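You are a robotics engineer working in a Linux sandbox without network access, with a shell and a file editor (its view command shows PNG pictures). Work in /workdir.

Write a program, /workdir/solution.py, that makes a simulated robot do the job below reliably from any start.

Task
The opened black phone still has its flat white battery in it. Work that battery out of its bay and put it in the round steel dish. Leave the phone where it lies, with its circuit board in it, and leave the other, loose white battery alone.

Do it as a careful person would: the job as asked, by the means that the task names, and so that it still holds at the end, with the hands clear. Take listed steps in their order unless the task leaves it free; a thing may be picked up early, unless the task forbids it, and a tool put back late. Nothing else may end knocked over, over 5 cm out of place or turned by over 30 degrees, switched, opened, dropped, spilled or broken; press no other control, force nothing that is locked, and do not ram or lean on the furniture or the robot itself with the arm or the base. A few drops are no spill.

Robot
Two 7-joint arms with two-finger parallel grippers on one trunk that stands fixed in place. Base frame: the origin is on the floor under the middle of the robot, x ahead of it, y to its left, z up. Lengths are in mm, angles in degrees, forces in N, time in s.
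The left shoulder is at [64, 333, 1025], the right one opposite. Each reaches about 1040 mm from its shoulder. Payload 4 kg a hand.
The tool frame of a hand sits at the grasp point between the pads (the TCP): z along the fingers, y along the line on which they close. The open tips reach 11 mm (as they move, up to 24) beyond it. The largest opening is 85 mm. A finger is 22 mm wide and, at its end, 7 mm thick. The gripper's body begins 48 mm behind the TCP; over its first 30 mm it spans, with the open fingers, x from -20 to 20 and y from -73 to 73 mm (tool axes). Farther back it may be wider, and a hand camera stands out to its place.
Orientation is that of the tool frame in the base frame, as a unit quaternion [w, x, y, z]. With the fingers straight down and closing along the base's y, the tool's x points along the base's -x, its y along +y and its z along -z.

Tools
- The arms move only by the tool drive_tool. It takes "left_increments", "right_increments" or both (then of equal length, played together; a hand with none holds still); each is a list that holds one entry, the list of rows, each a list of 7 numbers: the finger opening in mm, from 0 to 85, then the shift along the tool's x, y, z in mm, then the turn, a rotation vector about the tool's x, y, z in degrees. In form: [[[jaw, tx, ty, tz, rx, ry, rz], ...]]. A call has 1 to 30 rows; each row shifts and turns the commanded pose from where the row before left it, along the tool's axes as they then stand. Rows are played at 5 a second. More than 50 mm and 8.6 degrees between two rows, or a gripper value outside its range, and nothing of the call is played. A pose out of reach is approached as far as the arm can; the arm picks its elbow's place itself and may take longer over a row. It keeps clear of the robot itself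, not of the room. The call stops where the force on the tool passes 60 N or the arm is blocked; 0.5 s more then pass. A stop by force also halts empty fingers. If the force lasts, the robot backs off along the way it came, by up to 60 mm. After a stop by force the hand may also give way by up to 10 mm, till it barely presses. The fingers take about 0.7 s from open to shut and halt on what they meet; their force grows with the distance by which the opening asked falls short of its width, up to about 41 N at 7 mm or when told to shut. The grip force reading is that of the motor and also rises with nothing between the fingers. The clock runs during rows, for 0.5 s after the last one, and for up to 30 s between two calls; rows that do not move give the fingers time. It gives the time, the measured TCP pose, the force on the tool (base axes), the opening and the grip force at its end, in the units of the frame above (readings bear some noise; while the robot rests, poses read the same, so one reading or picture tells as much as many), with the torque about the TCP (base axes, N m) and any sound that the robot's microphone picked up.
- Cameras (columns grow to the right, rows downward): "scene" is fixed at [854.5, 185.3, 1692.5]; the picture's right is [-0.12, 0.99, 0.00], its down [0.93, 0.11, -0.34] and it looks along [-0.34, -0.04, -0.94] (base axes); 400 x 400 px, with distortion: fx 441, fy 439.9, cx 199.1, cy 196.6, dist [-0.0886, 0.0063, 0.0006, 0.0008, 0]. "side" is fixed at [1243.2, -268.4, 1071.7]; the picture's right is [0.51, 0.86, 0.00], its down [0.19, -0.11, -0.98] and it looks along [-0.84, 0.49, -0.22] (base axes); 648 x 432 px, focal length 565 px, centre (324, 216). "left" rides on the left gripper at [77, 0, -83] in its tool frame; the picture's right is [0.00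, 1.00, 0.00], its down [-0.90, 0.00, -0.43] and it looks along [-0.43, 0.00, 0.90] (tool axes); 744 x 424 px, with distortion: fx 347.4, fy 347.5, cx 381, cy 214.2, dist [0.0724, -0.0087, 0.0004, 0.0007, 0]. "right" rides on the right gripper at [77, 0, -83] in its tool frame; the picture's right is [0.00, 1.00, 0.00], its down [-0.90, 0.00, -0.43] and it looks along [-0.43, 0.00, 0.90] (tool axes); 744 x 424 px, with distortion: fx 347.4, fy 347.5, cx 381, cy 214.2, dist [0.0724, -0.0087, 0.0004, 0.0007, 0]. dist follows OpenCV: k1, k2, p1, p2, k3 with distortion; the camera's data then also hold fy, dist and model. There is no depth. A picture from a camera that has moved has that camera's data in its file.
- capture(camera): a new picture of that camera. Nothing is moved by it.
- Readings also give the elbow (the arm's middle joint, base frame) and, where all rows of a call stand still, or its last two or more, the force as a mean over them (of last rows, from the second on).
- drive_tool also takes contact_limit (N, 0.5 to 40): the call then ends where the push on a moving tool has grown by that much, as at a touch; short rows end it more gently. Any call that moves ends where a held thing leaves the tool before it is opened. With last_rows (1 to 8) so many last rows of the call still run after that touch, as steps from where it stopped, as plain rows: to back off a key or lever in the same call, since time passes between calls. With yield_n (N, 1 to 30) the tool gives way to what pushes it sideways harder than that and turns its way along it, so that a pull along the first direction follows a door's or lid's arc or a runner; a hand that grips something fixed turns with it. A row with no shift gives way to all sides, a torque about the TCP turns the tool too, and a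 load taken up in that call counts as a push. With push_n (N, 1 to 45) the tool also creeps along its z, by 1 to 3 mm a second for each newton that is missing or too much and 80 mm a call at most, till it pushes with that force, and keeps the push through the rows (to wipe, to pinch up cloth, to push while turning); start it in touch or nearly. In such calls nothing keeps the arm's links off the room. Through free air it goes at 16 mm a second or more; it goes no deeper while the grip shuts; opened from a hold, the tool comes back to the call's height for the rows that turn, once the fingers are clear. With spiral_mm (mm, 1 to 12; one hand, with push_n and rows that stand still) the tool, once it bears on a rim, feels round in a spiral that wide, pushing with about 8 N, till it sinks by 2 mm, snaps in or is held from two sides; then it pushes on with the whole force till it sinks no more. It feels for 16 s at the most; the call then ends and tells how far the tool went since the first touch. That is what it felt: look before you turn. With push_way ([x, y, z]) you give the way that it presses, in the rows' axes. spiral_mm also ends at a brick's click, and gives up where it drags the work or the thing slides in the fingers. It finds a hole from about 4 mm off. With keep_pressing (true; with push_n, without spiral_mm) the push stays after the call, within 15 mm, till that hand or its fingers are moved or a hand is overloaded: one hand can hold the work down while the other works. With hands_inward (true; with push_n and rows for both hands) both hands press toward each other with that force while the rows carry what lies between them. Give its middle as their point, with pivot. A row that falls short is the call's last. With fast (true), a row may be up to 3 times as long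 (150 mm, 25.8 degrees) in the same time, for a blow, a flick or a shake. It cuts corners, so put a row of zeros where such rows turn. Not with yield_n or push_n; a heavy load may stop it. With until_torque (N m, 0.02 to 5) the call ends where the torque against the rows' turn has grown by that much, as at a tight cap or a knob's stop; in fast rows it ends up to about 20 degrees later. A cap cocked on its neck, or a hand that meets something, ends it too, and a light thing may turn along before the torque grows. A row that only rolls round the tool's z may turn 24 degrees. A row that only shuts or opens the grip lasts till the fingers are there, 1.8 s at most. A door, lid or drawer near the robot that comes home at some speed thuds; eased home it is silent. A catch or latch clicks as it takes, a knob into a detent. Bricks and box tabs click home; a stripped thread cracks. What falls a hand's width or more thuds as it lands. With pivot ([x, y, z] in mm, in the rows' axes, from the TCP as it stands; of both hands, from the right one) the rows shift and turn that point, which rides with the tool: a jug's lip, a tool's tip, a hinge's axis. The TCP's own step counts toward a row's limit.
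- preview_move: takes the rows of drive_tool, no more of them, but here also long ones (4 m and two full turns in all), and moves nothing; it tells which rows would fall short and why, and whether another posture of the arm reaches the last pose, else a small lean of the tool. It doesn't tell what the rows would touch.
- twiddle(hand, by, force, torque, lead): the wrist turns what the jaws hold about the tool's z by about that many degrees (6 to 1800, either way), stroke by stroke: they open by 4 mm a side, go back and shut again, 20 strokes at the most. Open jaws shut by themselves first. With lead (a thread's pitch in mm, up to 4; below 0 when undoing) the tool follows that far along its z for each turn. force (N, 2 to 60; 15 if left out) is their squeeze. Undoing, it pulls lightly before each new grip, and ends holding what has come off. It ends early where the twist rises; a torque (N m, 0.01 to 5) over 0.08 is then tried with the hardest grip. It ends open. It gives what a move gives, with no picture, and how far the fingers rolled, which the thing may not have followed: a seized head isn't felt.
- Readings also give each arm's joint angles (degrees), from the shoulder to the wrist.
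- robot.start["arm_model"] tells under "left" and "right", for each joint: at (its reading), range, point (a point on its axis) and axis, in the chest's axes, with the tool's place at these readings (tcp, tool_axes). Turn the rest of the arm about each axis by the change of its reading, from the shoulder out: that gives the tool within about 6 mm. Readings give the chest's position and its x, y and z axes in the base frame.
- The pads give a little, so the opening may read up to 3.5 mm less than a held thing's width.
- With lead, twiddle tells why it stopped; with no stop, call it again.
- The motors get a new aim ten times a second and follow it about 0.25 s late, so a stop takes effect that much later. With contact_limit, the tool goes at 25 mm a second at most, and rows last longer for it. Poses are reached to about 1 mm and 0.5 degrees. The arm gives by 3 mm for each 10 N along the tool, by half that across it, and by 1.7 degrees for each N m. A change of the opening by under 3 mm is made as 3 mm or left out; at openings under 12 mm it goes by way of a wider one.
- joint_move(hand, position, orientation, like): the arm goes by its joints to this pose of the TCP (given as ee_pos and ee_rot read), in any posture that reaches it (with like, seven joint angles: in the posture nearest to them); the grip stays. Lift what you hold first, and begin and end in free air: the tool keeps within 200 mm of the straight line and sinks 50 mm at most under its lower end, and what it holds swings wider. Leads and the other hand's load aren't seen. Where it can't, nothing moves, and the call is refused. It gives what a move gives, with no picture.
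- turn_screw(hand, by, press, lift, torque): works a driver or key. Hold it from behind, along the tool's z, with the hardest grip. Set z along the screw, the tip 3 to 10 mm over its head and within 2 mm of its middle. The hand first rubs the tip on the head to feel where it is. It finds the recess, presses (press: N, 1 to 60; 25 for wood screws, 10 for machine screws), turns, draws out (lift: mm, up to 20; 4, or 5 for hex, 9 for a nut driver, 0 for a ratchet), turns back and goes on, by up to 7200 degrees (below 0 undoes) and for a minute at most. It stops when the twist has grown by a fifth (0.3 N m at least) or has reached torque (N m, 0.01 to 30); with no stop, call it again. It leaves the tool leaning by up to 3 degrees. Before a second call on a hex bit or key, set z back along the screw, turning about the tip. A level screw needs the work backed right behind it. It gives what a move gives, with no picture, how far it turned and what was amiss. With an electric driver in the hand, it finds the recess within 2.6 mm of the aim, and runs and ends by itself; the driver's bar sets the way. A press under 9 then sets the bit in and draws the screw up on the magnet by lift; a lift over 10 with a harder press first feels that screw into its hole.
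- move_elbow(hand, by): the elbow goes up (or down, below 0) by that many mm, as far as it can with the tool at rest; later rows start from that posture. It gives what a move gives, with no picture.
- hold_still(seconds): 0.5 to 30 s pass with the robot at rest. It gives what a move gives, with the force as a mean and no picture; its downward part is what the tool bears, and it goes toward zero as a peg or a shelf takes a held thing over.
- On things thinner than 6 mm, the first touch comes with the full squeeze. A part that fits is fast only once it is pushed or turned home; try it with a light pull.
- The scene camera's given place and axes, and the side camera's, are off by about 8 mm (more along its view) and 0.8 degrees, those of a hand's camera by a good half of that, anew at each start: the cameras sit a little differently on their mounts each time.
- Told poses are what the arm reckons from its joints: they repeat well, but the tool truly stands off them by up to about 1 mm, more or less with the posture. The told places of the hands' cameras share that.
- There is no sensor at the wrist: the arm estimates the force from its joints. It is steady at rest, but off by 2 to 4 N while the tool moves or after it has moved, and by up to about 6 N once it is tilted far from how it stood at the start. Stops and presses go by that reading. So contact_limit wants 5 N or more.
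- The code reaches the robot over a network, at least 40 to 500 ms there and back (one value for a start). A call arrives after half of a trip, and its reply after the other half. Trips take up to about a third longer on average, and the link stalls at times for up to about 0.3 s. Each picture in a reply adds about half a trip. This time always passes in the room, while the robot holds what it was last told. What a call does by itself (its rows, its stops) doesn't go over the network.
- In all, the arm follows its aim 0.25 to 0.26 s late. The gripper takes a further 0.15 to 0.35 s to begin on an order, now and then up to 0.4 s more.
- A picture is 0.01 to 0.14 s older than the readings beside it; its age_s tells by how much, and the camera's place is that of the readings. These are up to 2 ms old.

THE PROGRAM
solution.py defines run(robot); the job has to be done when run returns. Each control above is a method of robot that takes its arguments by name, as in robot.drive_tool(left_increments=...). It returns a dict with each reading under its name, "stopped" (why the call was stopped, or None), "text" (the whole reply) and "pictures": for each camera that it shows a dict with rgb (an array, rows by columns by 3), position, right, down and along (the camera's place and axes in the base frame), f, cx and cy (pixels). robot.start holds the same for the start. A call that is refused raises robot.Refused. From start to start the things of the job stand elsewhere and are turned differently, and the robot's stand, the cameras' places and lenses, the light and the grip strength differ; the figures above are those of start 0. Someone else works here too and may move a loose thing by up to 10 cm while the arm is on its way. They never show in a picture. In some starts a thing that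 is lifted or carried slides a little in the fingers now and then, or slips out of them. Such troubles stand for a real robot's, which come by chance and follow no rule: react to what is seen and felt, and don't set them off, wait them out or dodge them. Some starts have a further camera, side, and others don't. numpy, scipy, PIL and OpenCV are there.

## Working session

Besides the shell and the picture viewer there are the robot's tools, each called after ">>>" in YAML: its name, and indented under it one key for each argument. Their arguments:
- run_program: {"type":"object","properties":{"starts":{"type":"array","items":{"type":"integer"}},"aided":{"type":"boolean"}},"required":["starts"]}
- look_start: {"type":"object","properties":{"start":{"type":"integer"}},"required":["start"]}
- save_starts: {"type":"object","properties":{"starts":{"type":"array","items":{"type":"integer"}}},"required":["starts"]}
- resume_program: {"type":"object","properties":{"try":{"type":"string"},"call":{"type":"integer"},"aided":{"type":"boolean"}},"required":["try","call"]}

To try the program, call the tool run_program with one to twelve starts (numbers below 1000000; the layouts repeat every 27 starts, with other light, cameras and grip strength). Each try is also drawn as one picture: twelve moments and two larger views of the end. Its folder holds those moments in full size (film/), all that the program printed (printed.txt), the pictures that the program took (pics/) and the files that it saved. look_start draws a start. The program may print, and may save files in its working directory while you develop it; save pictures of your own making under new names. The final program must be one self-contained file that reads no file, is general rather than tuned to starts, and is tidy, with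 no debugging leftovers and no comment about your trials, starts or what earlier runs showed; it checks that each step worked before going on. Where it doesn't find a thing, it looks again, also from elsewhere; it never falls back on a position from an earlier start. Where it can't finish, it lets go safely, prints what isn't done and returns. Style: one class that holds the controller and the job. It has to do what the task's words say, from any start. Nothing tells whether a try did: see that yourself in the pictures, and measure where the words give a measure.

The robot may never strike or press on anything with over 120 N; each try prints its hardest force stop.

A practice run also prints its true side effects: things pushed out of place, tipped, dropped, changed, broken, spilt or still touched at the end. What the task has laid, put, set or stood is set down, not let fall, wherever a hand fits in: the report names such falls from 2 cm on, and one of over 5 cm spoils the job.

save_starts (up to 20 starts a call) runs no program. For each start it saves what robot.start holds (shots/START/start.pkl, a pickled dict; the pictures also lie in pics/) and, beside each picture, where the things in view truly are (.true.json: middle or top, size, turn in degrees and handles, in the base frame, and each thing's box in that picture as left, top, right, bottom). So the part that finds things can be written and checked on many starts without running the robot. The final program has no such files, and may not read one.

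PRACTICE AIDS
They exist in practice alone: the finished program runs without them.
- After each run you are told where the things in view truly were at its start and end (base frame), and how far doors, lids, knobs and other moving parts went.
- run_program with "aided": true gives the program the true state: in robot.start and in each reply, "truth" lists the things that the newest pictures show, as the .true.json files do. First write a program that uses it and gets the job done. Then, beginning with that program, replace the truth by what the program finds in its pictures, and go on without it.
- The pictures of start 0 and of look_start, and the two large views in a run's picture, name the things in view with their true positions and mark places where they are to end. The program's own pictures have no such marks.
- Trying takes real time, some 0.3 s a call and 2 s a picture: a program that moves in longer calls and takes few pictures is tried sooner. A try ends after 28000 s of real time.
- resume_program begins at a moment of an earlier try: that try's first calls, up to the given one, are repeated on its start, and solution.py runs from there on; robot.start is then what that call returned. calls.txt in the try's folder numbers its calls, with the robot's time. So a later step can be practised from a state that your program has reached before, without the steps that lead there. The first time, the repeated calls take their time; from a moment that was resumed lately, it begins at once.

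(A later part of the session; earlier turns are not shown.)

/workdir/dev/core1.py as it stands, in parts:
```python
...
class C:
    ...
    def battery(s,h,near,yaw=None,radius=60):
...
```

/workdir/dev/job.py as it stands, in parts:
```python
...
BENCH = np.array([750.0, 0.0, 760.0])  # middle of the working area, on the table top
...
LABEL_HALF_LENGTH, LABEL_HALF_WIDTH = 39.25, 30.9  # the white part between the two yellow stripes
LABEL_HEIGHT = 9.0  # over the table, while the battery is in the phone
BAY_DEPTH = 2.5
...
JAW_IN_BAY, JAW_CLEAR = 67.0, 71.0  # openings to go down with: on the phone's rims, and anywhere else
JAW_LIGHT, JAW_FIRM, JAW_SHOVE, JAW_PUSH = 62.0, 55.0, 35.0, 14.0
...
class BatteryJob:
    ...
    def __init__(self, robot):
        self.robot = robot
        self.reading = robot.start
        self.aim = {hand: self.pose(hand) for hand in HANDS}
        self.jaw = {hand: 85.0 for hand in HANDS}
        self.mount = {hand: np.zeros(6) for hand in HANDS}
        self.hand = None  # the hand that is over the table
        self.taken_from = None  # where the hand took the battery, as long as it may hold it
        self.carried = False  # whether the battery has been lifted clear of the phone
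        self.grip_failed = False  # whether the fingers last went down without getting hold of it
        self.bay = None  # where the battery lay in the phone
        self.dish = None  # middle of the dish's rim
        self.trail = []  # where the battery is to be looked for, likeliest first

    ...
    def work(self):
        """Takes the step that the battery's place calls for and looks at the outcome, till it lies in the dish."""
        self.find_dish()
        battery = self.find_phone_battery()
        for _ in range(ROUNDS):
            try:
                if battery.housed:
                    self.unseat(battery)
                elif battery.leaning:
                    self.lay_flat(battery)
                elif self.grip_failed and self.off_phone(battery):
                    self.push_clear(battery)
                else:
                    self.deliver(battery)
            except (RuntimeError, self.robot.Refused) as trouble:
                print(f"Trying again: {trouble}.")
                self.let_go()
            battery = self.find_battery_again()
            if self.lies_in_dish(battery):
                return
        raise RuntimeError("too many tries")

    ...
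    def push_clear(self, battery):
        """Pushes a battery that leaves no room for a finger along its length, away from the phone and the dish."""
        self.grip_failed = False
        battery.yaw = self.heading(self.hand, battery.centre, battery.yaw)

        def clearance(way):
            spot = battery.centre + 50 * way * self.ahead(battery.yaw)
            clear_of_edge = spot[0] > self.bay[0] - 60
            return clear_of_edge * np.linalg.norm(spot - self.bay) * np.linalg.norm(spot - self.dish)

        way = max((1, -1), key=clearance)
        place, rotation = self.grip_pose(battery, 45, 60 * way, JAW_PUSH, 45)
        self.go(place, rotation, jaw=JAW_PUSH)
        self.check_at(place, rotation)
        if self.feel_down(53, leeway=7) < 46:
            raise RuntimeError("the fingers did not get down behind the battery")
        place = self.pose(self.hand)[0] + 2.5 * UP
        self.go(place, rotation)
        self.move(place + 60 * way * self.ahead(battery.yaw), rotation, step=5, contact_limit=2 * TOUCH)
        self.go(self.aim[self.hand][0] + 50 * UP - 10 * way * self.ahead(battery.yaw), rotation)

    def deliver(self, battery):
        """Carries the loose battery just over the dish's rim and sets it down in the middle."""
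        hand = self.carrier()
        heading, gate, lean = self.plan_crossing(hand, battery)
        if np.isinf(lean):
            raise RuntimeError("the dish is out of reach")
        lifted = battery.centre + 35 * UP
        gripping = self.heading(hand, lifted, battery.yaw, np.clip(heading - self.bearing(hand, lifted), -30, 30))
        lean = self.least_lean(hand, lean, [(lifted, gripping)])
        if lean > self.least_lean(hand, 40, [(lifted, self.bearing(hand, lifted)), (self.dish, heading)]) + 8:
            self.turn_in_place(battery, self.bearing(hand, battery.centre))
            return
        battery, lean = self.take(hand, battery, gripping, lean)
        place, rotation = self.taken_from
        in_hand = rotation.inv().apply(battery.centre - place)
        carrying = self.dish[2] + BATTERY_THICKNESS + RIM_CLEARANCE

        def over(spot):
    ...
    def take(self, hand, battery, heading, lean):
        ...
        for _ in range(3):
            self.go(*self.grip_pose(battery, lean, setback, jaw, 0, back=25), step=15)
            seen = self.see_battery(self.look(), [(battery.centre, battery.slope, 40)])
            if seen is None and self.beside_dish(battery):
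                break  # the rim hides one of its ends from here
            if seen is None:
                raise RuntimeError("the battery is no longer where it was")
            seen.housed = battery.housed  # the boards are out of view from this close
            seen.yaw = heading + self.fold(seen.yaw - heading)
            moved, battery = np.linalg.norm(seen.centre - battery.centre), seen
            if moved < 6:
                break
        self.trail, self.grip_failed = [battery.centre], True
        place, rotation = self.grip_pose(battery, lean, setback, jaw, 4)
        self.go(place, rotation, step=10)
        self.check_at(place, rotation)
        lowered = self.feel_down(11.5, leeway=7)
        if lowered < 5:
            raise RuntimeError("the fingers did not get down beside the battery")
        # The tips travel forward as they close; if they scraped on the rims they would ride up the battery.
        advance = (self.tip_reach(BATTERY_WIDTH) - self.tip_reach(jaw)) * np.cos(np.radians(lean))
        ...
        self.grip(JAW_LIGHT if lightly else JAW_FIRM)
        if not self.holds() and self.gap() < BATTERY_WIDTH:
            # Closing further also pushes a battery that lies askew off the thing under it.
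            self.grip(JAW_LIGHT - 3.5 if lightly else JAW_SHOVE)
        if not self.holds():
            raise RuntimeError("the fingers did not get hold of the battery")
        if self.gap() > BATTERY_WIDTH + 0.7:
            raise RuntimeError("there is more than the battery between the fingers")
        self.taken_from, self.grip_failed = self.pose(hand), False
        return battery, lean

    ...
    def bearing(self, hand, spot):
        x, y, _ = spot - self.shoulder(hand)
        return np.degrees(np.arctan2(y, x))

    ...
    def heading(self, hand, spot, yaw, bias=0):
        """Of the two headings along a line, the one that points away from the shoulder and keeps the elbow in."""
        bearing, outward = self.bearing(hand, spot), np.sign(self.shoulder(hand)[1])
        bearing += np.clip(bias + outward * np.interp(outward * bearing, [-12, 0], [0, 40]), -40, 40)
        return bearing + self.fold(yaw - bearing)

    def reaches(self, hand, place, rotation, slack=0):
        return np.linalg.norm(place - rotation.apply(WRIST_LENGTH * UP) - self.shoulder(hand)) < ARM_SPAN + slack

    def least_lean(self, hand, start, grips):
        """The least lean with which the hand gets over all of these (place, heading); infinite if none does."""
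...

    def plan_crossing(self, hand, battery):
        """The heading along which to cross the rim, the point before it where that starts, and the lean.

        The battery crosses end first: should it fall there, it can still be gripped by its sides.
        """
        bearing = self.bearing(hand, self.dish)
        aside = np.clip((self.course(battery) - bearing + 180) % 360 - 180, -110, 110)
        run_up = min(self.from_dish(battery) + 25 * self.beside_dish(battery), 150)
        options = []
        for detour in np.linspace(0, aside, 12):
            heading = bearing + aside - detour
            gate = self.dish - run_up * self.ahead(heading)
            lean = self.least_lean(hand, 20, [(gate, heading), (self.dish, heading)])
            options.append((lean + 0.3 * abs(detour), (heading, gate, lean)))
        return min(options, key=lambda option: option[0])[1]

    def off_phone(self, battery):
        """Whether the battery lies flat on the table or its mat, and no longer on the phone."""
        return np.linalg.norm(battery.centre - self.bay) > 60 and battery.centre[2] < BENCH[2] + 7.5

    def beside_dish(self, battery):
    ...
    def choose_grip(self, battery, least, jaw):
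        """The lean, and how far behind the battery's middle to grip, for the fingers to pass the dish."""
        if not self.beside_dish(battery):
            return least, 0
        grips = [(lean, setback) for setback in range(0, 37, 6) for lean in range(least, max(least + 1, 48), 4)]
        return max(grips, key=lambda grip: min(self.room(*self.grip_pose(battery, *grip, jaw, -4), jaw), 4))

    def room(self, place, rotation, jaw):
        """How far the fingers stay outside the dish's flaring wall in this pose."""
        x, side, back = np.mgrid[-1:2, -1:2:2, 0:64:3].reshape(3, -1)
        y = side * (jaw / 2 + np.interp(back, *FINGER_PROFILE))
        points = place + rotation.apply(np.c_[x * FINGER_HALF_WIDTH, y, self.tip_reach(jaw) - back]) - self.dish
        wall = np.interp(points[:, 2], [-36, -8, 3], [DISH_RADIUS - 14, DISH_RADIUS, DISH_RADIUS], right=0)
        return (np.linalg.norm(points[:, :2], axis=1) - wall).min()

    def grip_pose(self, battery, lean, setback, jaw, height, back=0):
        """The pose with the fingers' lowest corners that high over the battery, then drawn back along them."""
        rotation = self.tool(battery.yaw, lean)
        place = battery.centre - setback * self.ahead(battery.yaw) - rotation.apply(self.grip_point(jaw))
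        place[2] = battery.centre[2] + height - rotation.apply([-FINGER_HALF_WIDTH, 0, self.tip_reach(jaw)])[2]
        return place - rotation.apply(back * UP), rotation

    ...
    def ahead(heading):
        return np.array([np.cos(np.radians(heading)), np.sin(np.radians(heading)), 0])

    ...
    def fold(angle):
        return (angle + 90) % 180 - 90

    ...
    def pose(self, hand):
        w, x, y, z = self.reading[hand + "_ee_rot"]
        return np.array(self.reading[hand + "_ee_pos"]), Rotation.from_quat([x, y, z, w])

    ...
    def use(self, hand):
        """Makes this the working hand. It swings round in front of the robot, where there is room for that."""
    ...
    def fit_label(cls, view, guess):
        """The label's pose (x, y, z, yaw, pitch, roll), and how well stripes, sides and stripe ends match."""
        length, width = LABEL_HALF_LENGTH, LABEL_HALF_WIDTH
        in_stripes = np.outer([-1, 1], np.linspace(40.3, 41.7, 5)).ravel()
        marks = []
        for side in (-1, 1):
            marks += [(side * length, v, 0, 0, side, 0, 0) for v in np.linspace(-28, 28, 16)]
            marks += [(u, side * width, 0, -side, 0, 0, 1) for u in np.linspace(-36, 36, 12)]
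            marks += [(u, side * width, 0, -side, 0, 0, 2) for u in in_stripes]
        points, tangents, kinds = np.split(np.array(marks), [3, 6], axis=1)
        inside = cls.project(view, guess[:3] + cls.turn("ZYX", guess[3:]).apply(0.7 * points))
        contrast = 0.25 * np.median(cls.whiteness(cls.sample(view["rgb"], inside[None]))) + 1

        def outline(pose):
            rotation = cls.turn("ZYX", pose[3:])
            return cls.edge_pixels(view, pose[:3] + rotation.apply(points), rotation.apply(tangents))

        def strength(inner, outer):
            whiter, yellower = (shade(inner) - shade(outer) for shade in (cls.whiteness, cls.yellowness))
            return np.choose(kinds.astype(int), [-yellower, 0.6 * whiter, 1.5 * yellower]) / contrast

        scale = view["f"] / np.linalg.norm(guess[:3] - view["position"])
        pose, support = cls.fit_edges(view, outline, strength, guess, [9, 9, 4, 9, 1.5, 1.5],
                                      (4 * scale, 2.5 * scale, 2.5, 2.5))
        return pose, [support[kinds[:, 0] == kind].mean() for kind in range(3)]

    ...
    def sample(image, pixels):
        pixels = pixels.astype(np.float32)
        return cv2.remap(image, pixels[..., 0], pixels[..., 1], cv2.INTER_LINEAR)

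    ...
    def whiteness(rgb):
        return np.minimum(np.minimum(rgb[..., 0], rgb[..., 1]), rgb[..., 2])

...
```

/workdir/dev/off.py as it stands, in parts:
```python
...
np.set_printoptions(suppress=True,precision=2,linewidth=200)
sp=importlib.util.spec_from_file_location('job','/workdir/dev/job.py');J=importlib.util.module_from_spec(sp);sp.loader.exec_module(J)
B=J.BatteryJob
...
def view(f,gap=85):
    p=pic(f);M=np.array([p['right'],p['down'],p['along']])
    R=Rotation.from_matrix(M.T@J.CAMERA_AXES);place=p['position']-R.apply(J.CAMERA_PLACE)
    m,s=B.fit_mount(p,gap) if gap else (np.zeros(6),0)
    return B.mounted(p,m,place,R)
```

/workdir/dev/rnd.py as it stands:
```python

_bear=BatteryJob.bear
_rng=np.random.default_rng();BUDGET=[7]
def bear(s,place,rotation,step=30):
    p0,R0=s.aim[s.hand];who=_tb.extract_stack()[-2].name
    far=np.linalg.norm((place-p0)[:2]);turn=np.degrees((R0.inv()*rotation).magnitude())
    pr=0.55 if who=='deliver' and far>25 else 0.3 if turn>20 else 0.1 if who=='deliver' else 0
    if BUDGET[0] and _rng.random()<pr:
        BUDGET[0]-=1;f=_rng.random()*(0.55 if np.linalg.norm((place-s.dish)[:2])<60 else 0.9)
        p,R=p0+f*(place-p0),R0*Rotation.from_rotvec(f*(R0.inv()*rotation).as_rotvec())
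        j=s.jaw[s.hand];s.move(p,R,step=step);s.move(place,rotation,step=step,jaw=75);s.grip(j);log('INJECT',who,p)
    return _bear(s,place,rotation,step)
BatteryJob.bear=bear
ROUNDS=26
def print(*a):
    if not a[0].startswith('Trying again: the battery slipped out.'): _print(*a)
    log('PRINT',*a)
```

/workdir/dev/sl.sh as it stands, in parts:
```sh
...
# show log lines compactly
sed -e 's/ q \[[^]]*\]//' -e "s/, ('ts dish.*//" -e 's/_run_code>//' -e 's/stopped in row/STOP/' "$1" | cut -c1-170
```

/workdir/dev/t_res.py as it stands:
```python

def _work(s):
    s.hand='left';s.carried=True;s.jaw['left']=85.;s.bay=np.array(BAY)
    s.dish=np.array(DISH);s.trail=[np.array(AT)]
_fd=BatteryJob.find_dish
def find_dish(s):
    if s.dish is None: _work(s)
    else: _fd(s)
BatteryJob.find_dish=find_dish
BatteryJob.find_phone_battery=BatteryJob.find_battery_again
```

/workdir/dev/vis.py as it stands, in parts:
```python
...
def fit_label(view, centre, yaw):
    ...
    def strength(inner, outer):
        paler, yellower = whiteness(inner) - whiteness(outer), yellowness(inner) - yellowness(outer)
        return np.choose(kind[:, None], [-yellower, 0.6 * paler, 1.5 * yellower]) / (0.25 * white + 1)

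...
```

```bash
cd /workdir && python - <<'E'
s=open('dev/job.py').read()
def rep(a,b,n=1):
    global s
    assert s.count(a)==n,(a,s.count(a))
    s=s.replace(a,b)
rep('''        contrast = 0.25 * np.median(cls.whiteness(cls.sample(view["rgb"], inside[None]))) + 1
''','''        white = np.median(cls.whiteness(cls.sample(view["rgb"], inside[None])))
        if white < DARKEST_LABEL:
            return guess, [0, 0, 0]
''')
rep('1.5 * yellower]) / contrast','1.5 * yellower]) / (0.25 * white + 1)')
rep('''LABEL_HEIGHT = 9.0''','''DARKEST_LABEL = 70  # pixel value
LABEL_HEIGHT = 9.0''')
rep('''        self.grip_failed = False  # whether the fingers last went down without getting hold of it
''','''        self.missed_at = None  # where the fingers last went down without getting hold of it
''')
rep('''elif self.grip_failed and self.off_phone(battery):''','''elif self.hemmed_in(battery):''')
rep('''    def off_phone(self, battery):
        """Whether the battery lies flat on the table or its mat, and no longer on the phone."""
        return np.linalg.norm(battery.centre - self.bay) > 60 and battery.centre[2] < BENCH[2] + 7.5
''','''    def hemmed_in(self, battery):
        """Whether the battery lies flat and off the phone, about where the fingers failed to get hold of it."""
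        return (self.missed_at is not None and np.linalg.norm(battery.centre - self.missed_at) < 30
                and np.linalg.norm(battery.centre - self.bay) > 60 and battery.centre[2] < BENCH[2] + 7.5)
''')
rep('self.trail, self.grip_failed = [battery.centre], True','self.trail, self.missed_at = [battery.centre], battery.centre')
rep('self.taken_from, self.grip_failed = self.pose(hand), False','self.taken_from, self.missed_at = self.pose(hand), None')
a=s.index('        self.grip_failed = False\n');b=s.index('        place, rotation = self.grip_pose(battery, 45, 60 * way')
s=s[:a]+'''        self.missed_at = None
        battery.yaw = self.heading(self.hand, battery.centre, battery.yaw)

        def clearance(way):
            spot = battery.centre + 50 * way * self.ahead(battery.yaw)
            before, after = (np.linalg.norm(point - [self.bay, self.dish], axis=1) for point in (battery.centre, spot))
            fingers_fit = self.room(*self.grip_pose(battery, 45, 60 * way, JAW_PUSH, -4), JAW_PUSH) > -5
            stays_on_table = spot[0] > self.bay[0] - 60
            return after.prod() * (fingers_fit and stays_on_table and all(after > np.minimum(before, 140)))

        way = max((1, -1), key=clearance)
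        if not clearance(way):
            raise RuntimeError("there is no room to push the battery")
'''+s[b:]
open('dev/job.py','w').write(s)
E
awk 'length>120' dev/job.py; sed -n '/def push_clear/,/def deliver/p' dev/job.py; grep -n "grip_failed" dev/job.py
cat dev/job.py dev/wrap.py dev/t_res.py > solution.py; echo "BAY,DISH,AT=[723.,-86,769],[872.,205,802],[874.,204,769]" >> solution.py; sed -i 's/s.trail=\[np.array(AT)\]/s.trail=[np.array(AT),np.array(BAY)]/' solution.py
```

```text
    def push_clear(self, battery):
        """Pushes a battery that leaves no room for a finger along its length, away from the phone and the dish."""
        self.missed_at = None
        battery.yaw = self.heading(self.hand, battery.centre, battery.yaw)

        def clearance(way):
            spot = battery.centre + 50 * way * self.ahead(battery.yaw)
            before, after = (np.linalg.norm(point - [self.bay, self.dish], axis=1) for point in (battery.centre, spot))
            fingers_fit = self.room(*self.grip_pose(battery, 45, 60 * way, JAW_PUSH, -4), JAW_PUSH) > -5
            stays_on_table = spot[0] > self.bay[0] - 60
            return after.prod() * (fingers_fit and stays_on_table and all(after > np.minimum(before, 140)))

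        way = max((1, -1), key=clearance)
        if not clearance(way):
            raise RuntimeError("there is no room to push the battery")
        place, rotation = self.grip_pose(battery, 45, 60 * way, JAW_PUSH, 45)
        self.go(place, rotation, jaw=JAW_PUSH)
        self.check_at(place, rotation)
        if self.feel_down(53, leeway=7) < 46:
            raise RuntimeError("the fingers did not get down behind the battery")
        place = self.pose(self.hand)[0] + 2.5 * UP
        self.go(place, rotation)
        self.move(place + 60 * way * self.ahead(battery.yaw), rotation, step=5, contact_limit=2 * TOUCH)
        self.go(self.aim[self.hand][0] + 50 * UP - 10 * way * self.ahead(battery.yaw), rotation)

    def deliver(self, battery):
```

>>> resume_program:
  try: "043_start48"
  call: 44
  aided: true

```text
start 48: the program ran to its end; ended at 129 s after 25 calls; force stops 0; side effects: none; picture: runs/044_start48/film.png
truly, at the start (base frame, mm): phone battery middle [723.0, -86.0, 767.0], turned -92.0 degrees; steel parts dish middle [872.0, 205.0, 781.0], turned -85.0 degrees; sprung arm of the tweezers middle [706.0, -217.0, 767.0], turned to 4.2 degrees (shut 4.0, open 0.0); steel tweezers middle [708.0, -215.0, 763.0], turned 52.0 degrees
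truly, at the end (base frame, mm): phone battery middle [875.0, 208.0, 776.0], turned -164.0 degrees; steel parts dish middle [872.0, 205.0, 781.0], turned -85.0 degrees; steel tweezers middle [708.0, -215.0, 763.0], turned 52.0 degrees; sprung arm of the tweezers middle [706.0, -217.0, 767.0], turned to 4.2 degrees (shut 4.0, open 0.0); swollen battery middle [675.0, -599.0, 764.0], turned -82.0 degrees
truly, parts that move: sprung arm of the tweezers turns from 4 (shut) to 0 (open) degrees: 4.2 at the start, 4.2 to 4.2 on the way, 4.2 at the end; screwdriver swivel cap turns from 0 (shut) to 360 (open) degrees: -0 at the start, -0 to -0 on the way, -0 at the end
The battery lies in the dish.
```

```bash
cd /workdir && cat dev/job.py dev/wrap.py dev/rnd.py > solution.py && cp dev/job.py dev/job_v045.py
```

```text
(no output)
```

>>> run_program:
  starts: [54,56,57,58,60,61,62,65,67,68,71,75]
  aided: true

```text
start 54: the program ran to its end; ended at 117 s after 58 calls; force stops 0; side effects: none; picture: runs/045_start54/film.png
truly, at the start (base frame, mm): phone battery middle [755.0, 34.0, 767.0], turned -92.0 degrees; steel parts dish middle [697.0, 360.0, 781.0], turned -168.0 degrees; sprung arm of the tweezers middle [738.0, -97.0, 767.0], turned to 4.2 degrees (shut 4.0, open 0.0); steel tweezers middle [740.0, -95.0, 763.0], turned 52.0 degrees
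truly, at the end (base frame, mm): phone battery middle [698.0, 358.0, 776.0], turned 100.0 degrees; steel parts dish middle [697.0, 360.0, 781.0], turned -168.0 degrees; swollen battery middle [675.0, -599.0, 764.0], turned -82.0 degrees; camera gasket middle [764.0, 193.0, 763.0], turned -58.0 degrees
truly, parts that move: sprung arm of the tweezers turns from 4 (shut) to 0 (open) degrees: 4.2 at the start, 4.2 to 4.2 on the way, 4.2 at the end
The battery lies in the dish.

start 56: the program ran to its end; ended at 229 s after 123 calls; force stops 0; side effects: none; picture: runs/045_start56/film.png
truly, at the start (base frame, mm): phone battery middle [673.0, 146.0, 767.0], turned -92.0 degrees; steel parts dish middle [749.0, 417.0, 781.0], turned 2.0 degrees; steel tweezers middle [658.0, 17.0, 763.0], turned 52.0 degrees; sprung arm of the tweezers middle [656.0, 15.0, 767.0], turned to 4.2 degrees (shut 4.0, open 0.0); camera gasket middle [682.0, 305.0, 763.0], turned -58.0 degrees; main board middle [675.0, 214.0, 766.0], turned -92.0 degrees; opened phone middle [673.0, 159.0, 765.0], turned -92.0 degrees; pry tool middle [726.0, 22.0, 763.0], turned -126.0 degrees; speaker cover middle [753.0, 262.0, 763.0], turned -104.0 degrees
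truly, at the end (base frame, mm): phone battery middle [749.0, 424.0, 776.0], turned 82.0 degrees; steel parts dish middle [749.0, 417.0, 781.0], turned 2.0 degrees; board screw middle [672.0, 217.0, 764.0], turned -92.0 degrees; main board middle [675.0, 214.0, 766.0], turned -92.0 degrees; camera gasket middle [680.0, 308.0, 763.0], turned -60.0 degrees; opened phone middle [674.0, 159.0, 765.0], turned -92.0 degrees; swollen battery middle [625.0, -599.0, 764.0], turned -82.0 degrees; speaker cover middle [754.0, 261.0, 763.0], turned -107.0 degrees; repair mat middle [725.0, 137.0, 762.0], turned -90.0 degrees; sprung arm of the tweezers middle [656.0, 14.0, 767.0], turned to 4.2 degrees (shut 4.0, open 0.0); steel tweezers middle [658.0, 17.0, 763.0], turned 52.0 degrees
truly, parts that move: sprung arm of the tweezers turns from 4 (shut) to 0 (open) degrees: 4.2 at the start, 4.2 to 4.2 on the way, 4.2 at the end; screwdriver swivel cap turns from 0 (shut) to 360 (open) degrees: -0 at the start, -0 to -0 on the way, -0 at the end
The battery lies in the dish.

start 57: the program ran to its end; ended at 325 s after 158 calls; force stops 0; side effects: none; picture: runs/045_start57/film.png
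truly, at the start (base frame, mm): phone battery middle [673.0, -47.0, 767.0], turned -92.0 degrees; steel parts dish middle [777.0, 224.0, 781.0], turned -104.0 degrees; sprung arm of the tweezers middle [656.0, -178.0, 767.0], turned to 4.2 degrees (shut 4.0, open 0.0); steel tweezers middle [658.0, -176.0, 763.0], turned 52.0 degrees; opened phone middle [673.0, -34.0, 765.0], turned -92.0 degrees; pry tool middle [726.0, -171.0, 763.0], turned -126.0 degrees; main board middle [675.0, 22.0, 766.0], turned -92.0 degrees; repair mat middle [725.0, -56.0, 762.0], turned -90.0 degrees; screwdriver swivel cap middle [784.0, -206.0, 770.0], turned to -0.0 degrees (shut 0.0, open 360.0); cleaning brush middle [788.0, -114.0, 772.0], turned -118.0 degrees; precision screwdriver middle [814.0, -153.0, 770.0], turned -120.0 degrees; inner frame middle [765.0, -274.0, 766.0], turned 179.0 degrees; back cover middle [761.0, -277.0, 761.0], turned -180.0 degrees; camera gasket middle [682.0, 112.0, 763.0], turned -58.0 degrees; speaker cover middle [753.0, 69.0, 763.0], turned -104.0 degrees; fingerprint sensor middle [789.0, 38.0, 763.0], turned -94.0 degrees
truly, at the end (base frame, mm): phone battery middle [777.0, 223.0, 776.0], turned 63.0 degrees; steel parts dish middle [777.0, 224.0, 781.0], turned -104.0 degrees; steel tweezers middle [658.0, -176.0, 763.0], turned 52.0 degrees; camera gasket middle [681.0, 113.0, 763.0], turned -58.0 degrees; sprung arm of the tweezers middle [656.0, -178.0, 767.0], turned to 4.2 degrees (shut 4.0, open 0.0); swollen battery middle [625.0, -649.0, 764.0], turned -82.0 degrees; board screw middle [669.0, 25.0, 764.0], turned -91.0 degrees; back cover middle [761.0, -277.0, 761.0], turned -180.0 degrees; main board middle [672.0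, 23.0, 766.0], turned -91.0 degrees; inner frame middle [765.0, -274.0, 766.0], turned 179.0 degrees
truly, parts that move: sprung arm of the tweezers turns from 4 (shut) to 0 (open) degrees: 4.2 at the start, 4.2 to 4.2 on the way, 4.2 at the end; screwdriver swivel cap turns from 0 (shut) to 360 (open) degrees: -0 at the start, -0 to -0 on the way, -0 at the end
The battery lies in the dish.

start 58: the program ran to its end; ended at 173 s after 79 calls; force stops 0; side effects: none; picture: runs/045_start58/film.png
truly, at the start (base frame, mm): phone battery middle [723.0, -154.0, 767.0], turned -92.0 degrees; steel parts dish middle [776.0, 115.0, 781.0], turned 118.0 degrees; sprung arm of the tweezers middle [706.0, -285.0, 767.0], turned to 4.2 degrees (shut 4.0, open 0.0); steel tweezers middle [707.0, -283.0, 763.0], turned 52.0 degrees; opened phone middle [723.0, -141.0, 765.0], turned -92.0 degrees; pry tool middle [776.0, -278.0, 763.0], turned -126.0 degrees; main board middle [725.0, -86.0, 766.0], turned -92.0 degrees; repair mat middle [775.0, -163.0, 762.0], turned -90.0 degrees; screwdriver swivel cap middle [834.0, -313.0, 770.0], turned to -0.0 degrees (shut 0.0, open 360.0); back cover middle [811.0, -384.0, 761.0], turned -180.0 degrees; inner frame middle [815.0, -381.0, 766.0], turned 179.0 degrees; camera gasket middle [732.0, 5.0, 763.0], turned -58.0 degrees
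truly, at the end (base frame, mm): phone battery middle [775.0, 114.0, 776.0], turned -128.0 degrees; steel parts dish middle [776.0, 115.0, 781.0], turned 118.0 degrees; steel tweezers middle [707.0, -283.0, 763.0], turned 52.0 degrees; sprung arm of the tweezers middle [706.0, -285.0, 767.0], turned to 4.2 degrees (shut 4.0, open 0.0); pry tool middle [776.0, -278.0, 763.0], turned -126.0 degrees
truly, parts that move: sprung arm of the tweezers turns from 4 (shut) to 0 (open) degrees: 4.2 at the start, 4.2 to 4.2 on the way, 4.2 at the end; screwdriver swivel cap turns from 0 (shut) to 360 (open) degrees: -0 at the start, -0 to -0 on the way, -0 at the end
The battery lies in the dish.

start 60: the program ran to its end; ended at 308 s after 177 calls; force stops 0; side effects: none; picture: runs/045_start60/film.png
truly, at the start (base frame, mm): phone battery middle [654.0, -16.0, 767.0], turned -92.0 degrees; steel parts dish middle [827.0, 264.0, 781.0], turned 45.0 degrees; sprung arm of the tweezers middle [637.0, -147.0, 767.0], turned to 4.2 degrees (shut 4.0, open 0.0); steel tweezers middle [639.0, -145.0, 763.0], turned 52.0 degrees; opened phone middle [654.0, -3.0, 765.0], turned -92.0 degrees; camera gasket middle [663.0, 143.0, 763.0], turned -58.0 degrees; pry tool middle [707.0, -140.0, 763.0], turned -126.0 degrees; main board middle [656.0, 52.0, 766.0], turned -92.0 degrees; repair mat middle [706.0, -25.0, 762.0], turned -90.0 degrees
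truly, at the end (base frame, mm): phone battery middle [872.0, 344.0, 776.0], turned 31.0 degrees; steel parts dish middle [873.0, 347.0, 781.0], turned 47.0 degrees; steel tweezers middle [639.0, -145.0, 763.0], turned 52.0 degrees; sprung arm of the tweezers middle [637.0, -148.0, 767.0], turned to 4.2 degrees (shut 4.0, open 0.0); main board middle [656.0, 51.0, 766.0], turned -92.0 degrees; back cover middle [742.0, -245.0, 761.0], turned -180.0 degrees; inner frame middle [746.0, -242.0, 766.0], turned 179.0 degrees; speaker cover middle [733.0, 100.0, 763.0], turned -104.0 degrees
truly, parts that move: sprung arm of the tweezers turns from 4 (shut) to 0 (open) degrees: 4.2 at the start, 4.2 to 4.2 on the way, 4.2 at the end
The battery lies in the dish.

start 61: the program ran to its end; ended at 413 s after 222 calls; force stops 0; side effects: none; picture: runs/045_start61/film.png
truly, at the start (base frame, mm): phone battery middle [723.0, 19.0, 767.0], turned -92.0 degrees; steel parts dish middle [766.0, 362.0, 781.0], turned 88.0 degrees; sprung arm of the tweezers middle [706.0, -112.0, 767.0], turned to 4.2 degrees (shut 4.0, open 0.0); steel tweezers middle [708.0, -110.0, 763.0], turned 52.0 degrees; camera gasket middle [732.0, 178.0, 763.0], turned -58.0 degrees; opened phone middle [723.0, 32.0, 765.0], turned -92.0 degrees
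truly, at the end (base frame, mm): phone battery middle [766.0, 360.0, 776.0], turned 80.0 degrees; steel parts dish middle [766.0, 362.0, 781.0], turned 88.0 degrees; camera gasket middle [731.0, 179.0, 763.0], turned -58.0 degrees; main board middle [725.0, 87.0, 766.0], turned -92.0 degrees
truly, parts that move: sprung arm of the tweezers turns from 4 (shut) to 0 (open) degrees: 4.2 at the start, 4.2 to 4.2 on the way, 4.2 at the end; screwdriver swivel cap turns from 0 (shut) to 360 (open) degrees: -0 at the start, -0 to -0 on the way, -0 at the end
The battery lies in the dish.

start 62: the program ran to its end; ended at 101 s after 47 calls; force stops 0; side effects: none; picture: runs/045_start62/film.png
truly, at the start (base frame, mm): phone battery middle [723.0, -167.0, 767.0], turned -92.0 degrees; steel parts dish middle [737.0, 144.0, 781.0], turned 168.0 degrees; sprung arm of the tweezers middle [706.0, -298.0, 767.0], turned to 4.2 degrees (shut 4.0, open 0.0); steel tweezers middle [707.0, -296.0, 763.0], turned 52.0 degrees; opened phone middle [723.0, -154.0, 765.0], turned -92.0 degrees; main board middle [725.0, -99.0, 766.0], turned -92.0 degrees; repair mat middle [775.0, -176.0, 762.0], turned -90.0 degrees; pry tool middle [776.0, -291.0, 763.0], turned -126.0 degrees; camera gasket middle [732.0, -8.0, 763.0], turned -58.0 degrees; speaker cover middle [803.0, -51.0, 763.0], turned -104.0 degrees; cleaning brush middle [838.0, -234.0, 772.0], turned -118.0 degrees; screwdriver swivel cap middle [834.0, -326.0, 770.0], turned to -0.0 degrees (shut 0.0, open 360.0); fingerprint sensor middle [839.0, -82.0, 763.0], turned -94.0 degrees; precision screwdriver middle [864.0, -274.0, 770.0], turned -120.0 degrees
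truly, at the end (base frame, mm): phone battery middle [737.0, 146.0, 776.0], turned -120.0 degrees; steel parts dish middle [737.0, 144.0, 781.0], turned 168.0 degrees; steel tweezers middle [707.0, -296.0, 763.0], turned 52.0 degrees; sprung arm of the tweezers middle [706.0, -298.0, 767.0], turned to 4.2 degrees (shut 4.0, open 0.0); pry tool middle [776.0, -291.0, 763.0], turned -126.0 degrees
truly, parts that move: sprung arm of the tweezers turns from 4 (shut) to 0 (open) degrees: 4.2 at the start, 4.2 to 4.2 on the way, 4.2 at the end; screwdriver swivel cap turns from 0 (shut) to 360 (open) degrees: -0 at the start, -0 to -0 on the way, -0 at the end
The battery lies in the dish.

start 65: the program ran to its end; ended at 330 s after 183 calls; force stops 0; side effects: none; picture: runs/045_start65/film.png
truly, at the start (base frame, mm): phone battery middle [773.0, -123.0, 767.0], turned -92.0 degrees; steel parts dish middle [801.0, 221.0, 781.0], turned -57.0 degrees; sprung arm of the tweezers middle [756.0, -254.0, 767.0], turned to 4.2 degrees (shut 4.0, open 0.0); steel tweezers middle [757.0, -252.0, 763.0], turned 52.0 degrees; opened phone middle [773.0, -110.0, 765.0], turned -92.0 degrees; pry tool middle [826.0, -247.0, 763.0], turned -126.0 degrees; main board middle [775.0, -55.0, 766.0], turned -92.0 degrees
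truly, at the end (base frame, mm): phone battery middle [793.0, 196.0, 791.0], turned -108.0 degrees; steel parts dish middle [801.0, 221.0, 781.0], turned -57.0 degrees; steel tweezers middle [757.0, -252.0, 763.0], turned 52.0 degrees; sprung arm of the tweezers middle [756.0, -254.0, 767.0], turned to 4.2 degrees (shut 4.0, open 0.0)
truly, parts that move: sprung arm of the tweezers turns from 4 (shut) to 0 (open) degrees: 4.2 at the start, 4.2 to 4.2 on the way, 4.2 at the end; screwdriver swivel cap turns from 0 (shut) to 360 (open) degrees: -0 at the start, -0 to -0 on the way, -0 at the end
Trying again: the battery is out of reach.
Trying again: the battery is out of reach.
Trying again: the battery is out of reach.
Trying again: the battery is out of reach.
Trying again: the battery is out of reach.
Trying again: the battery is out of reach.
Trying again: the battery is out of reach.
Trying again: the battery is out of reach.
Trying again: the battery is out of reach.
Trying again: the battery is out of reach.
Trying again: the battery is out of reach.
Trying again: the battery is out of reach.
Trying again: the battery is out of reach.
Trying again: the battery is out of reach.
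Trying again: the battery is out of reach.
Trying again: the battery is out of reach.
Trying again: the battery is out of reach.
Trying again: the battery is out of reach.
Trying again: the battery is out of reach.
Trying again: the battery is out of reach.
Trying again: the battery is out of reach.
Trying again: the battery is out of reach.
Not done: the battery is not known to be in the dish (too many tries).

start 67: the program ran to its end; ended at 234 s after 134 calls; force stops 0; side effects: none; picture: runs/045_start67/film.png
truly, at the start (base frame, mm): phone battery middle [773.0, -166.0, 767.0], turned -92.0 degrees; steel parts dish middle [890.0, 294.0, 781.0], turned 143.0 degrees
truly, at the end (base frame, mm): phone battery middle [893.0, 296.0, 776.0], turned -148.0 degrees; steel parts dish middle [890.0, 294.0, 781.0], turned 143.0 degrees; steel tweezers middle [757.0, -295.0, 763.0], turned 52.0 degrees; sprung arm of the tweezers middle [756.0, -297.0, 767.0], turned to 4.2 degrees (shut 4.0, open 0.0)
truly, parts that move: sprung arm of the tweezers turns from 4 (shut) to 0 (open) degrees: 4.2 at the start, 4.2 to 4.2 on the way, 4.2 at the end; screwdriver swivel cap turns from 0 (shut) to 360 (open) degrees: -0 at the start, -0 to -0 on the way, -0 at the end
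The battery lies in the dish.

start 68: the program ran to its end; ended at 129 s after 62 calls; force stops 0; side effects: none; picture: runs/045_start68/film.png
truly, at the start (base frame, mm): phone battery middle [773.0, -183.0, 767.0], turned -92.0 degrees; steel parts dish middle [748.0, 130.0, 781.0], turned -11.0 degrees; sprung arm of the tweezers middle [756.0, -314.0, 767.0], turned to 4.2 degrees (shut 4.0, open 0.0); steel tweezers middle [757.0, -312.0, 763.0], turned 52.0 degrees; opened phone middle [773.0, -170.0, 765.0], turned -92.0 degrees; main board middle [775.0, -115.0, 766.0], turned -92.0 degrees; camera gasket middle [782.0, -24.0, 763.0], turned -58.0 degrees; repair mat middle [825.0, -192.0, 762.0], turned -90.0 degrees; pry tool middle [826.0, -307.0, 763.0], turned -126.0 degrees
truly, at the end (base frame, mm): phone battery middle [750.0, 132.0, 776.0], turned -121.0 degrees; steel parts dish middle [748.0, 130.0, 781.0], turned -11.0 degrees; steel tweezers middle [758.0, -312.0, 763.0], turned 52.0 degrees; sprung arm of the tweezers middle [756.0, -315.0, 767.0], turned to 4.2 degrees (shut 4.0, open 0.0)
truly, parts that move: sprung arm of the tweezers turns from 4 (shut) to 0 (open) degrees: 4.2 at the start, 4.2 to 4.2 on the way, 4.2 at the end; screwdriver swivel cap turns from 0 (shut) to 360 (open) degrees: -0 at the start, -0 to -0 on the way, -0 at the end
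The battery lies in the dish.

start 71: the program ran to its end; ended at 178 s after 94 calls; force stops 0; side effects: none; picture: runs/045_start71/film.png
truly, at the start (base frame, mm): phone battery middle [723.0, -198.0, 767.0], turned -92.0 degrees; steel parts dish middle [757.0, 141.0, 781.0], turned -15.0 degrees; opened phone middle [723.0, -185.0, 765.0], turned -92.0 degrees; sprung arm of the tweezers middle [706.0, -329.0, 767.0], turned to 4.2 degrees (shut 4.0, open 0.0); steel tweezers middle [707.0, -327.0, 763.0], turned 52.0 degrees; main board middle [725.0, -130.0, 766.0], turned -92.0 degrees; repair mat middle [775.0, -207.0, 762.0], turned -90.0 degrees; camera gasket middle [732.0, -39.0, 763.0], turned -58.0 degrees; pry tool middle [776.0, -322.0, 763.0], turned -126.0 degrees; speaker cover middle [803.0, -82.0, 763.0], turned -104.0 degrees
truly, at the end (base frame, mm): phone battery middle [758.0, 143.0, 776.0], turned -118.0 degrees; steel parts dish middle [757.0, 141.0, 781.0], turned -15.0 degrees; steel tweezers middle [707.0, -327.0, 763.0], turned 52.0 degrees; sprung arm of the tweezers middle [706.0, -329.0, 767.0], turned to 4.2 degrees (shut 4.0, open 0.0); pry tool middle [776.0, -322.0, 763.0], turned -126.0 degrees; opened phone middle [724.0, -187.0, 765.0], turned -91.0 degrees
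truly, parts that move: sprung arm of the tweezers turns from 4 (shut) to 0 (open) degrees: 4.2 at the start, 4.2 to 4.2 on the way, 4.2 at the end; screwdriver swivel cap turns from 0 (shut) to 360 (open) degrees: -0 at the start, -0 to -0 on the way, -0 at the end
The battery lies in the dish.

start 75: the program ran to its end; ended at 100 s after 49 calls; force stops 0; side effects: none; picture: runs/045_start75/film.png
truly, at the start (base frame, mm): phone battery middle [723.0, -86.0, 767.0], turned -92.0 degrees; steel parts dish middle [872.0, 205.0, 781.0], turned -85.0 degrees; sprung arm of the tweezers middle [706.0, -217.0, 767.0], turned to 4.2 degrees (shut 4.0, open 0.0); steel tweezers middle [707.0, -215.0, 763.0], turned 52.0 degrees; opened phone middle [723.0, -73.0, 765.0], turned -92.0 degrees; pry tool middle [776.0, -210.0, 763.0], turned -126.0 degrees; main board middle [725.0, -18.0, 766.0], turned -92.0 degrees; camera gasket middle [732.0, 73.0, 763.0], turned -58.0 degrees; repair mat middle [775.0, -95.0, 762.0], turned -90.0 degrees; screwdriver swivel cap middle [834.0, -245.0, 770.0], turned to -0.0 degrees (shut 0.0, open 360.0); back cover middle [811.0, -315.0, 761.0], turned -180.0 degrees; inner frame middle [815.0, -312.0, 766.0], turned 179.0 degrees; cleaning brush middle [838.0, -153.0, 772.0], turned -118.0 degrees; precision screwdriver middle [864.0, -193.0, 770.0], turned -120.0 degrees
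truly, at the end (base frame, mm): phone battery middle [874.0, 206.0, 776.0], turned -163.0 degrees; steel parts dish middle [872.0, 205.0, 781.0], turned -85.0 degrees; steel tweezers middle [707.0, -215.0, 763.0], turned 52.0 degrees; sprung arm of the tweezers middle [706.0, -217.0, 767.0], turned to 4.2 degrees (shut 4.0, open 0.0); swollen battery middle [675.0, -599.0, 764.0], turned -82.0 degrees
truly, parts that move: sprung arm of the tweezers turns from 4 (shut) to 0 (open) degrees: 4.2 at the start, 4.2 to 4.2 on the way, 4.2 at the end; screwdriver swivel cap turns from 0 (shut) to 360 (open) degrees: -0 at the start, -0 to -0 on the way, -0 at the end
The battery lies in the dish.
```

```bash
cd /workdir && python - <<'E'
s=open('dev/job.py').read()
def rep(a,b,n=1):
    global s
    assert s.count(a)==n,(a,s.count(a))
    s=s.replace(a,b)
rep('''        if np.isinf(lean):
            raise RuntimeError("the battery is out of reach")
        self.use(hand)
        battery.yaw = heading
        jaw = JAW_IN_BAY if battery.housed else JAW_CLEAR
''','''        skew, lean = self.skewed_grip(hand, battery, heading) if np.isinf(lean) else (0, lean)
        self.use(hand)
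        battery.yaw = heading + skew
        jaw = JAW_IN_BAY if battery.housed else JAW_CLEAR + abs(skew) / 2
''')
rep('seen.yaw = heading + self.fold(seen.yaw - heading)','seen.yaw = heading + skew + self.fold(seen.yaw - heading)')
rep('''    def plan_crossing(self, hand, battery):
''','''    def skewed_grip(self, hand, battery, heading):
        """A turn off the heading, and a lean, that reach the battery. The closing fingers turn a loose one along."""
        for skew in np.sign(self.bearing(hand, battery.centre) - heading) * np.arange(5, 21, 5):
            lean = self.least_lean(hand, 20, [(battery.centre, heading + skew)])
            if lean < 50 and not battery.housed:
                return skew, lean
        raise RuntimeError("the battery is out of reach")

    def plan_crossing(self, hand, battery):
''')
rep('''        grips = [(lean, setback) for setback in range(0, 37, 6) for lean in range(least, max(least + 1, 48), 4)]
        return max(grips, key=lambda grip: min(self.room(*self.grip_pose(battery, *grip, jaw, -4), jaw), 4))
''','''
        def merit(grip):
            pose = self.grip_pose(battery, *grip, jaw, -4)
            return self.reaches(self.hand, *pose, slack=4), min(self.room(*pose, jaw), 4)

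        leans = range(least, max(least + 1, 48), 4)
        return max(((lean, setback) for setback in range(0, 37, 6) for lean in leans), key=merit)
''')
open('dev/job.py','w').write(s)
E
awk 'length>120' dev/job.py; grep -m1 -B9 "out of reach\.$" runs/045_start65/log.txt | sed -e 's/ q \[[^]]*\]//' -e "s/, ('ts dish.*//" -e 's/_run_code>//'| cut -c1-130; for d in runs/045*; do echo -n "$(grep -c INJECT $d/log.txt)/$(grep -c 'slipped out' $d/log.txt)/$(grep " l t " $d/log.txt | grep -o "'elbow', [-0-9]*" | cut -d' ' -f2 | sort -n | tail -1) "; done; grep -l "leant\|hardest press" runs/045*/log.txt
cat dev/job.py dev/wrap.py dev/t_res.py > solution.py; echo "BAY,DISH,AT=[773.,-123,769],[801.,221,802],[793.,196,769]" >> solution.py
```

```text
67 let_go>release l t 139.1 [801.2, 221.6, 833.9] F [1.0, 0.4, -2.3] gap 71.2 0.0  
68 find_battery_again>look_at l t 142.0 [768.6, 226.4, 880.7] F [2.1, -0.1, -1.5] gap 85.2 0.1  
69 find_battery_again>look_at>look cap left [('battery', [793.0, 196.0, 791.0], -108.0, 19)
      fit_rim [801.8 221.  802.7] 0.9700000286102295
      see_battery (array([793.2, 195.3, 794.4]), array([72.1, 20.2, -0.2]), False)
70 _run_module_as_main>lies_in_dish l t 148.6 [759.9, 200.4, 906.5] F [-0.1, -1.7, -1.7] gap 85.2 0.0  
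71 lies_in_dish>look cap left [('battery', [793.0, 196.0, 791.0], -108.0, 19)
      see_battery (array([792.8, 194.1, 795.2]), array([72.1, 20.3, -0.2]), False)
      fit_rim [801.3 219.8 803.2] 0.9200000166893005
PRINT Trying again: the battery is out of reach.
1/1/361 3/5/374 6/7/340 2/2/339 7/7/357 7/12/349 0/0/338 2/3/342 4/7/343 1/1/337 2/3/338 1/1/341 
```

>>> resume_program:
  try: "045_start65"
  call: 100
  aided: true

```text
start 65: the program ran to its end; ended at 715 s after 256 calls; force stops 0; side effects: none; picture: runs/046_start65/film.png
truly, at the start (base frame, mm): phone battery middle [773.0, -123.0, 767.0], turned -92.0 degrees; steel parts dish middle [801.0, 221.0, 781.0], turned -57.0 degrees; sprung arm of the tweezers middle [756.0, -254.0, 767.0], turned to 4.2 degrees (shut 4.0, open 0.0); steel tweezers middle [757.0, -252.0, 763.0], turned 52.0 degrees; opened phone middle [773.0, -110.0, 765.0], turned -92.0 degrees; pry tool middle [826.0, -247.0, 763.0], turned -126.0 degrees; main board middle [775.0, -55.0, 766.0], turned -92.0 degrees
truly, at the end (base frame, mm): phone battery middle [803.0, 230.0, 776.0], turned -112.0 degrees; steel parts dish middle [801.0, 221.0, 781.0], turned -57.0 degrees; steel tweezers middle [757.0, -252.0, 763.0], turned 52.0 degrees; sprung arm of the tweezers middle [756.0, -254.0, 767.0], turned to 4.2 degrees (shut 4.0, open 0.0)
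truly, parts that move: sprung arm of the tweezers turns from 4 (shut) to 0 (open) degrees: 4.2 at the start, 4.2 to 4.2 on the way, 4.2 at the end; screwdriver swivel cap turns from 0 (shut) to 360 (open) degrees: -0 at the start, -0 to -0 on the way, -0 at the end
Trying again: the fingers did not get hold of the battery.
Trying again: the fingers did not get hold of the battery.
Trying again: the fingers did not get hold of the battery.
Trying again: there is more than the battery between the fingers.
Trying again: there is more than the battery between the fingers.
Trying again: there is more than the battery between the fingers.
Trying again: there is more than the battery between the fingers.
Trying again: the battery slipped out.
Trying again: there is more than the battery between the fingers.
Trying again: there is more than the battery between the fingers.
Trying again: there is more than the battery between the fingers.
Trying again: there is more than the battery between the fingers.
Trying again: there is more than the battery between the fingers.
Trying again: there is more than the battery between the fingers.
Trying again: there is more than the battery between the fingers.
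Trying again: there is more than the battery between the fingers.
Trying again: there is more than the battery between the fingers.
Trying again: there is more than the battery between the fingers.
The battery lies in the dish.
```

```bash
cd /workdir && grep -E "take>grip|take>look|take>feel|choose_grip|PRINT" runs/046_start65/log.txt | sed -e 's/ q \[[^]]*\]//' -e "s/, ('ts dish.*//" -e 's/_run_code>//' -e 's/ t [0-9.]* / /' -e 's/Trying again: //' | cut -c1-110 | sed -n '1,24p;70,92p'
```

```text
      choose_grip (20, 0)
5 lay_flat>take>look cap left [('battery', [793.0, 196.0, 791.0], -108.0, 19)
7 lay_flat>take>feel_down l [794.0, 196.5, 804.2] F [0.1, -1.0, 0.2] gap 76.0 0.1  
9 lay_flat>take>grip l [793.9, 196.6, 808.0] F [1.2, -1.7, 1.2] gap 65.2 5.5  
PRINT the fingers did not get hold of the battery.
      choose_grip (20, 0)
18 lay_flat>take>look cap left [('battery', [793.0, 197.0, 791.0], -108.0, 19)
20 lay_flat>take>feel_down l [794.2, 197.4, 804.6] F [3.2, -0.9, -0.6] gap 76.3 0.1  
22 lay_flat>take>grip l [793.8, 197.5, 808.5] F [3.9, -1.3, -1.5] gap 65.2 4.7  
PRINT the fingers did not get hold of the battery.
      choose_grip (20, 0)
31 lay_flat>take>look cap left [('battery', [793.0, 197.0, 791.0], -108.0, 19)
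33 lay_flat>take>feel_down l [794.2, 199.0, 803.6] F [2.5, -0.7, -2.3] gap 76.3 0.0  
35 lay_flat>take>grip l [794.0, 199.0, 807.3] F [1.5, 0.4, -2.6] gap 65.5 5.8  
PRINT the fingers did not get hold of the battery.
      choose_grip (34, 0)
44 lay_flat>take>look cap left [('battery', [793.0, 197.0, 791.0], -108.0, 19)
46 lay_flat>take>feel_down l [791.5, 194.2, 805.7] F [2.4, -1.1, -3.3] gap 74.0 0.1  
48 lay_flat>take>grip l [791.9, 194.3, 808.0] F [1.5, -0.6, -2.4] gap 64.0 3.5  
PRINT there is more than the battery between the fingers.
      choose_grip (33, 0)
57 lay_flat>take>look cap left [('battery', [793.0, 197.0, 791.0], -108.0, 19)
59 lay_flat>take>feel_down l [791.9, 194.7, 804.8] F [0.2, -1.5, -1.2] gap 73.2 0.1  
61 lay_flat>take>grip l [791.9, 194.7, 806.8] F [0.1, -1.0, -1.8] gap 64.3 3.8  
PRINT there is more than the battery between the fingers.
      choose_grip (22, 0)
188 lay_flat>take>look cap left [('battery', [794.0, 199.0, 791.0], -111.0, 19)
190 lay_flat>take>feel_down l [793.3, 199.1, 804.6] F [-1.0, 0.9, 0.7] gap 73.2 0.0  
192 lay_flat>take>grip l [793.4, 199.2, 808.0] F [-0.3, 0.2, 0.0] gap 64.0 2.7  
PRINT there is more than the battery between the fingers.
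      choose_grip (21, 0)
201 lay_flat>take>look cap left [('battery', [793.0, 200.0, 790.0], -111.0, 19)
203 lay_flat>take>feel_down l [793.0, 200.2, 804.4] F [1.0, -2.4, -2.0] gap 73.2 0.0  
205 lay_flat>take>grip l [792.9, 200.5, 807.3] F [0.2, 1.0, -1.4] gap 64.0 2.6  
PRINT there is more than the battery between the fingers.
      choose_grip (20, 0)
214 lay_flat>take>look cap left [('battery', [793.0, 201.0, 790.0], -111.0, 18)
216 lay_flat>take>feel_down l [792.0, 201.3, 804.7] F [0.6, -1.0, -0.5] gap 73.2 0.2  
218 lay_flat>take>grip l [792.4, 201.1, 807.3] F [0.6, -0.8, 0.4] gap 64.0 2.9  
PRINT there is more than the battery between the fingers.
      choose_grip (20, 0)
227 lay_flat>take>look cap left [('battery', [792.0, 201.0, 790.0], -112.0, 18)
229 lay_flat>take>feel_down l [791.6, 202.2, 804.0] F [1.8, -1.3, -2.2] gap 73.2 0.0  
231 lay_flat>take>grip l [791.3, 202.3, 807.1] F [1.8, 0.2, -3.3] gap 64.0 3.2  
PRINT there is more than the battery between the fingers.
      choose_grip (32, 0)
240 lay_flat>take>look cap left [('battery', [791.0, 203.0, 790.0], -112.0, 17)
```

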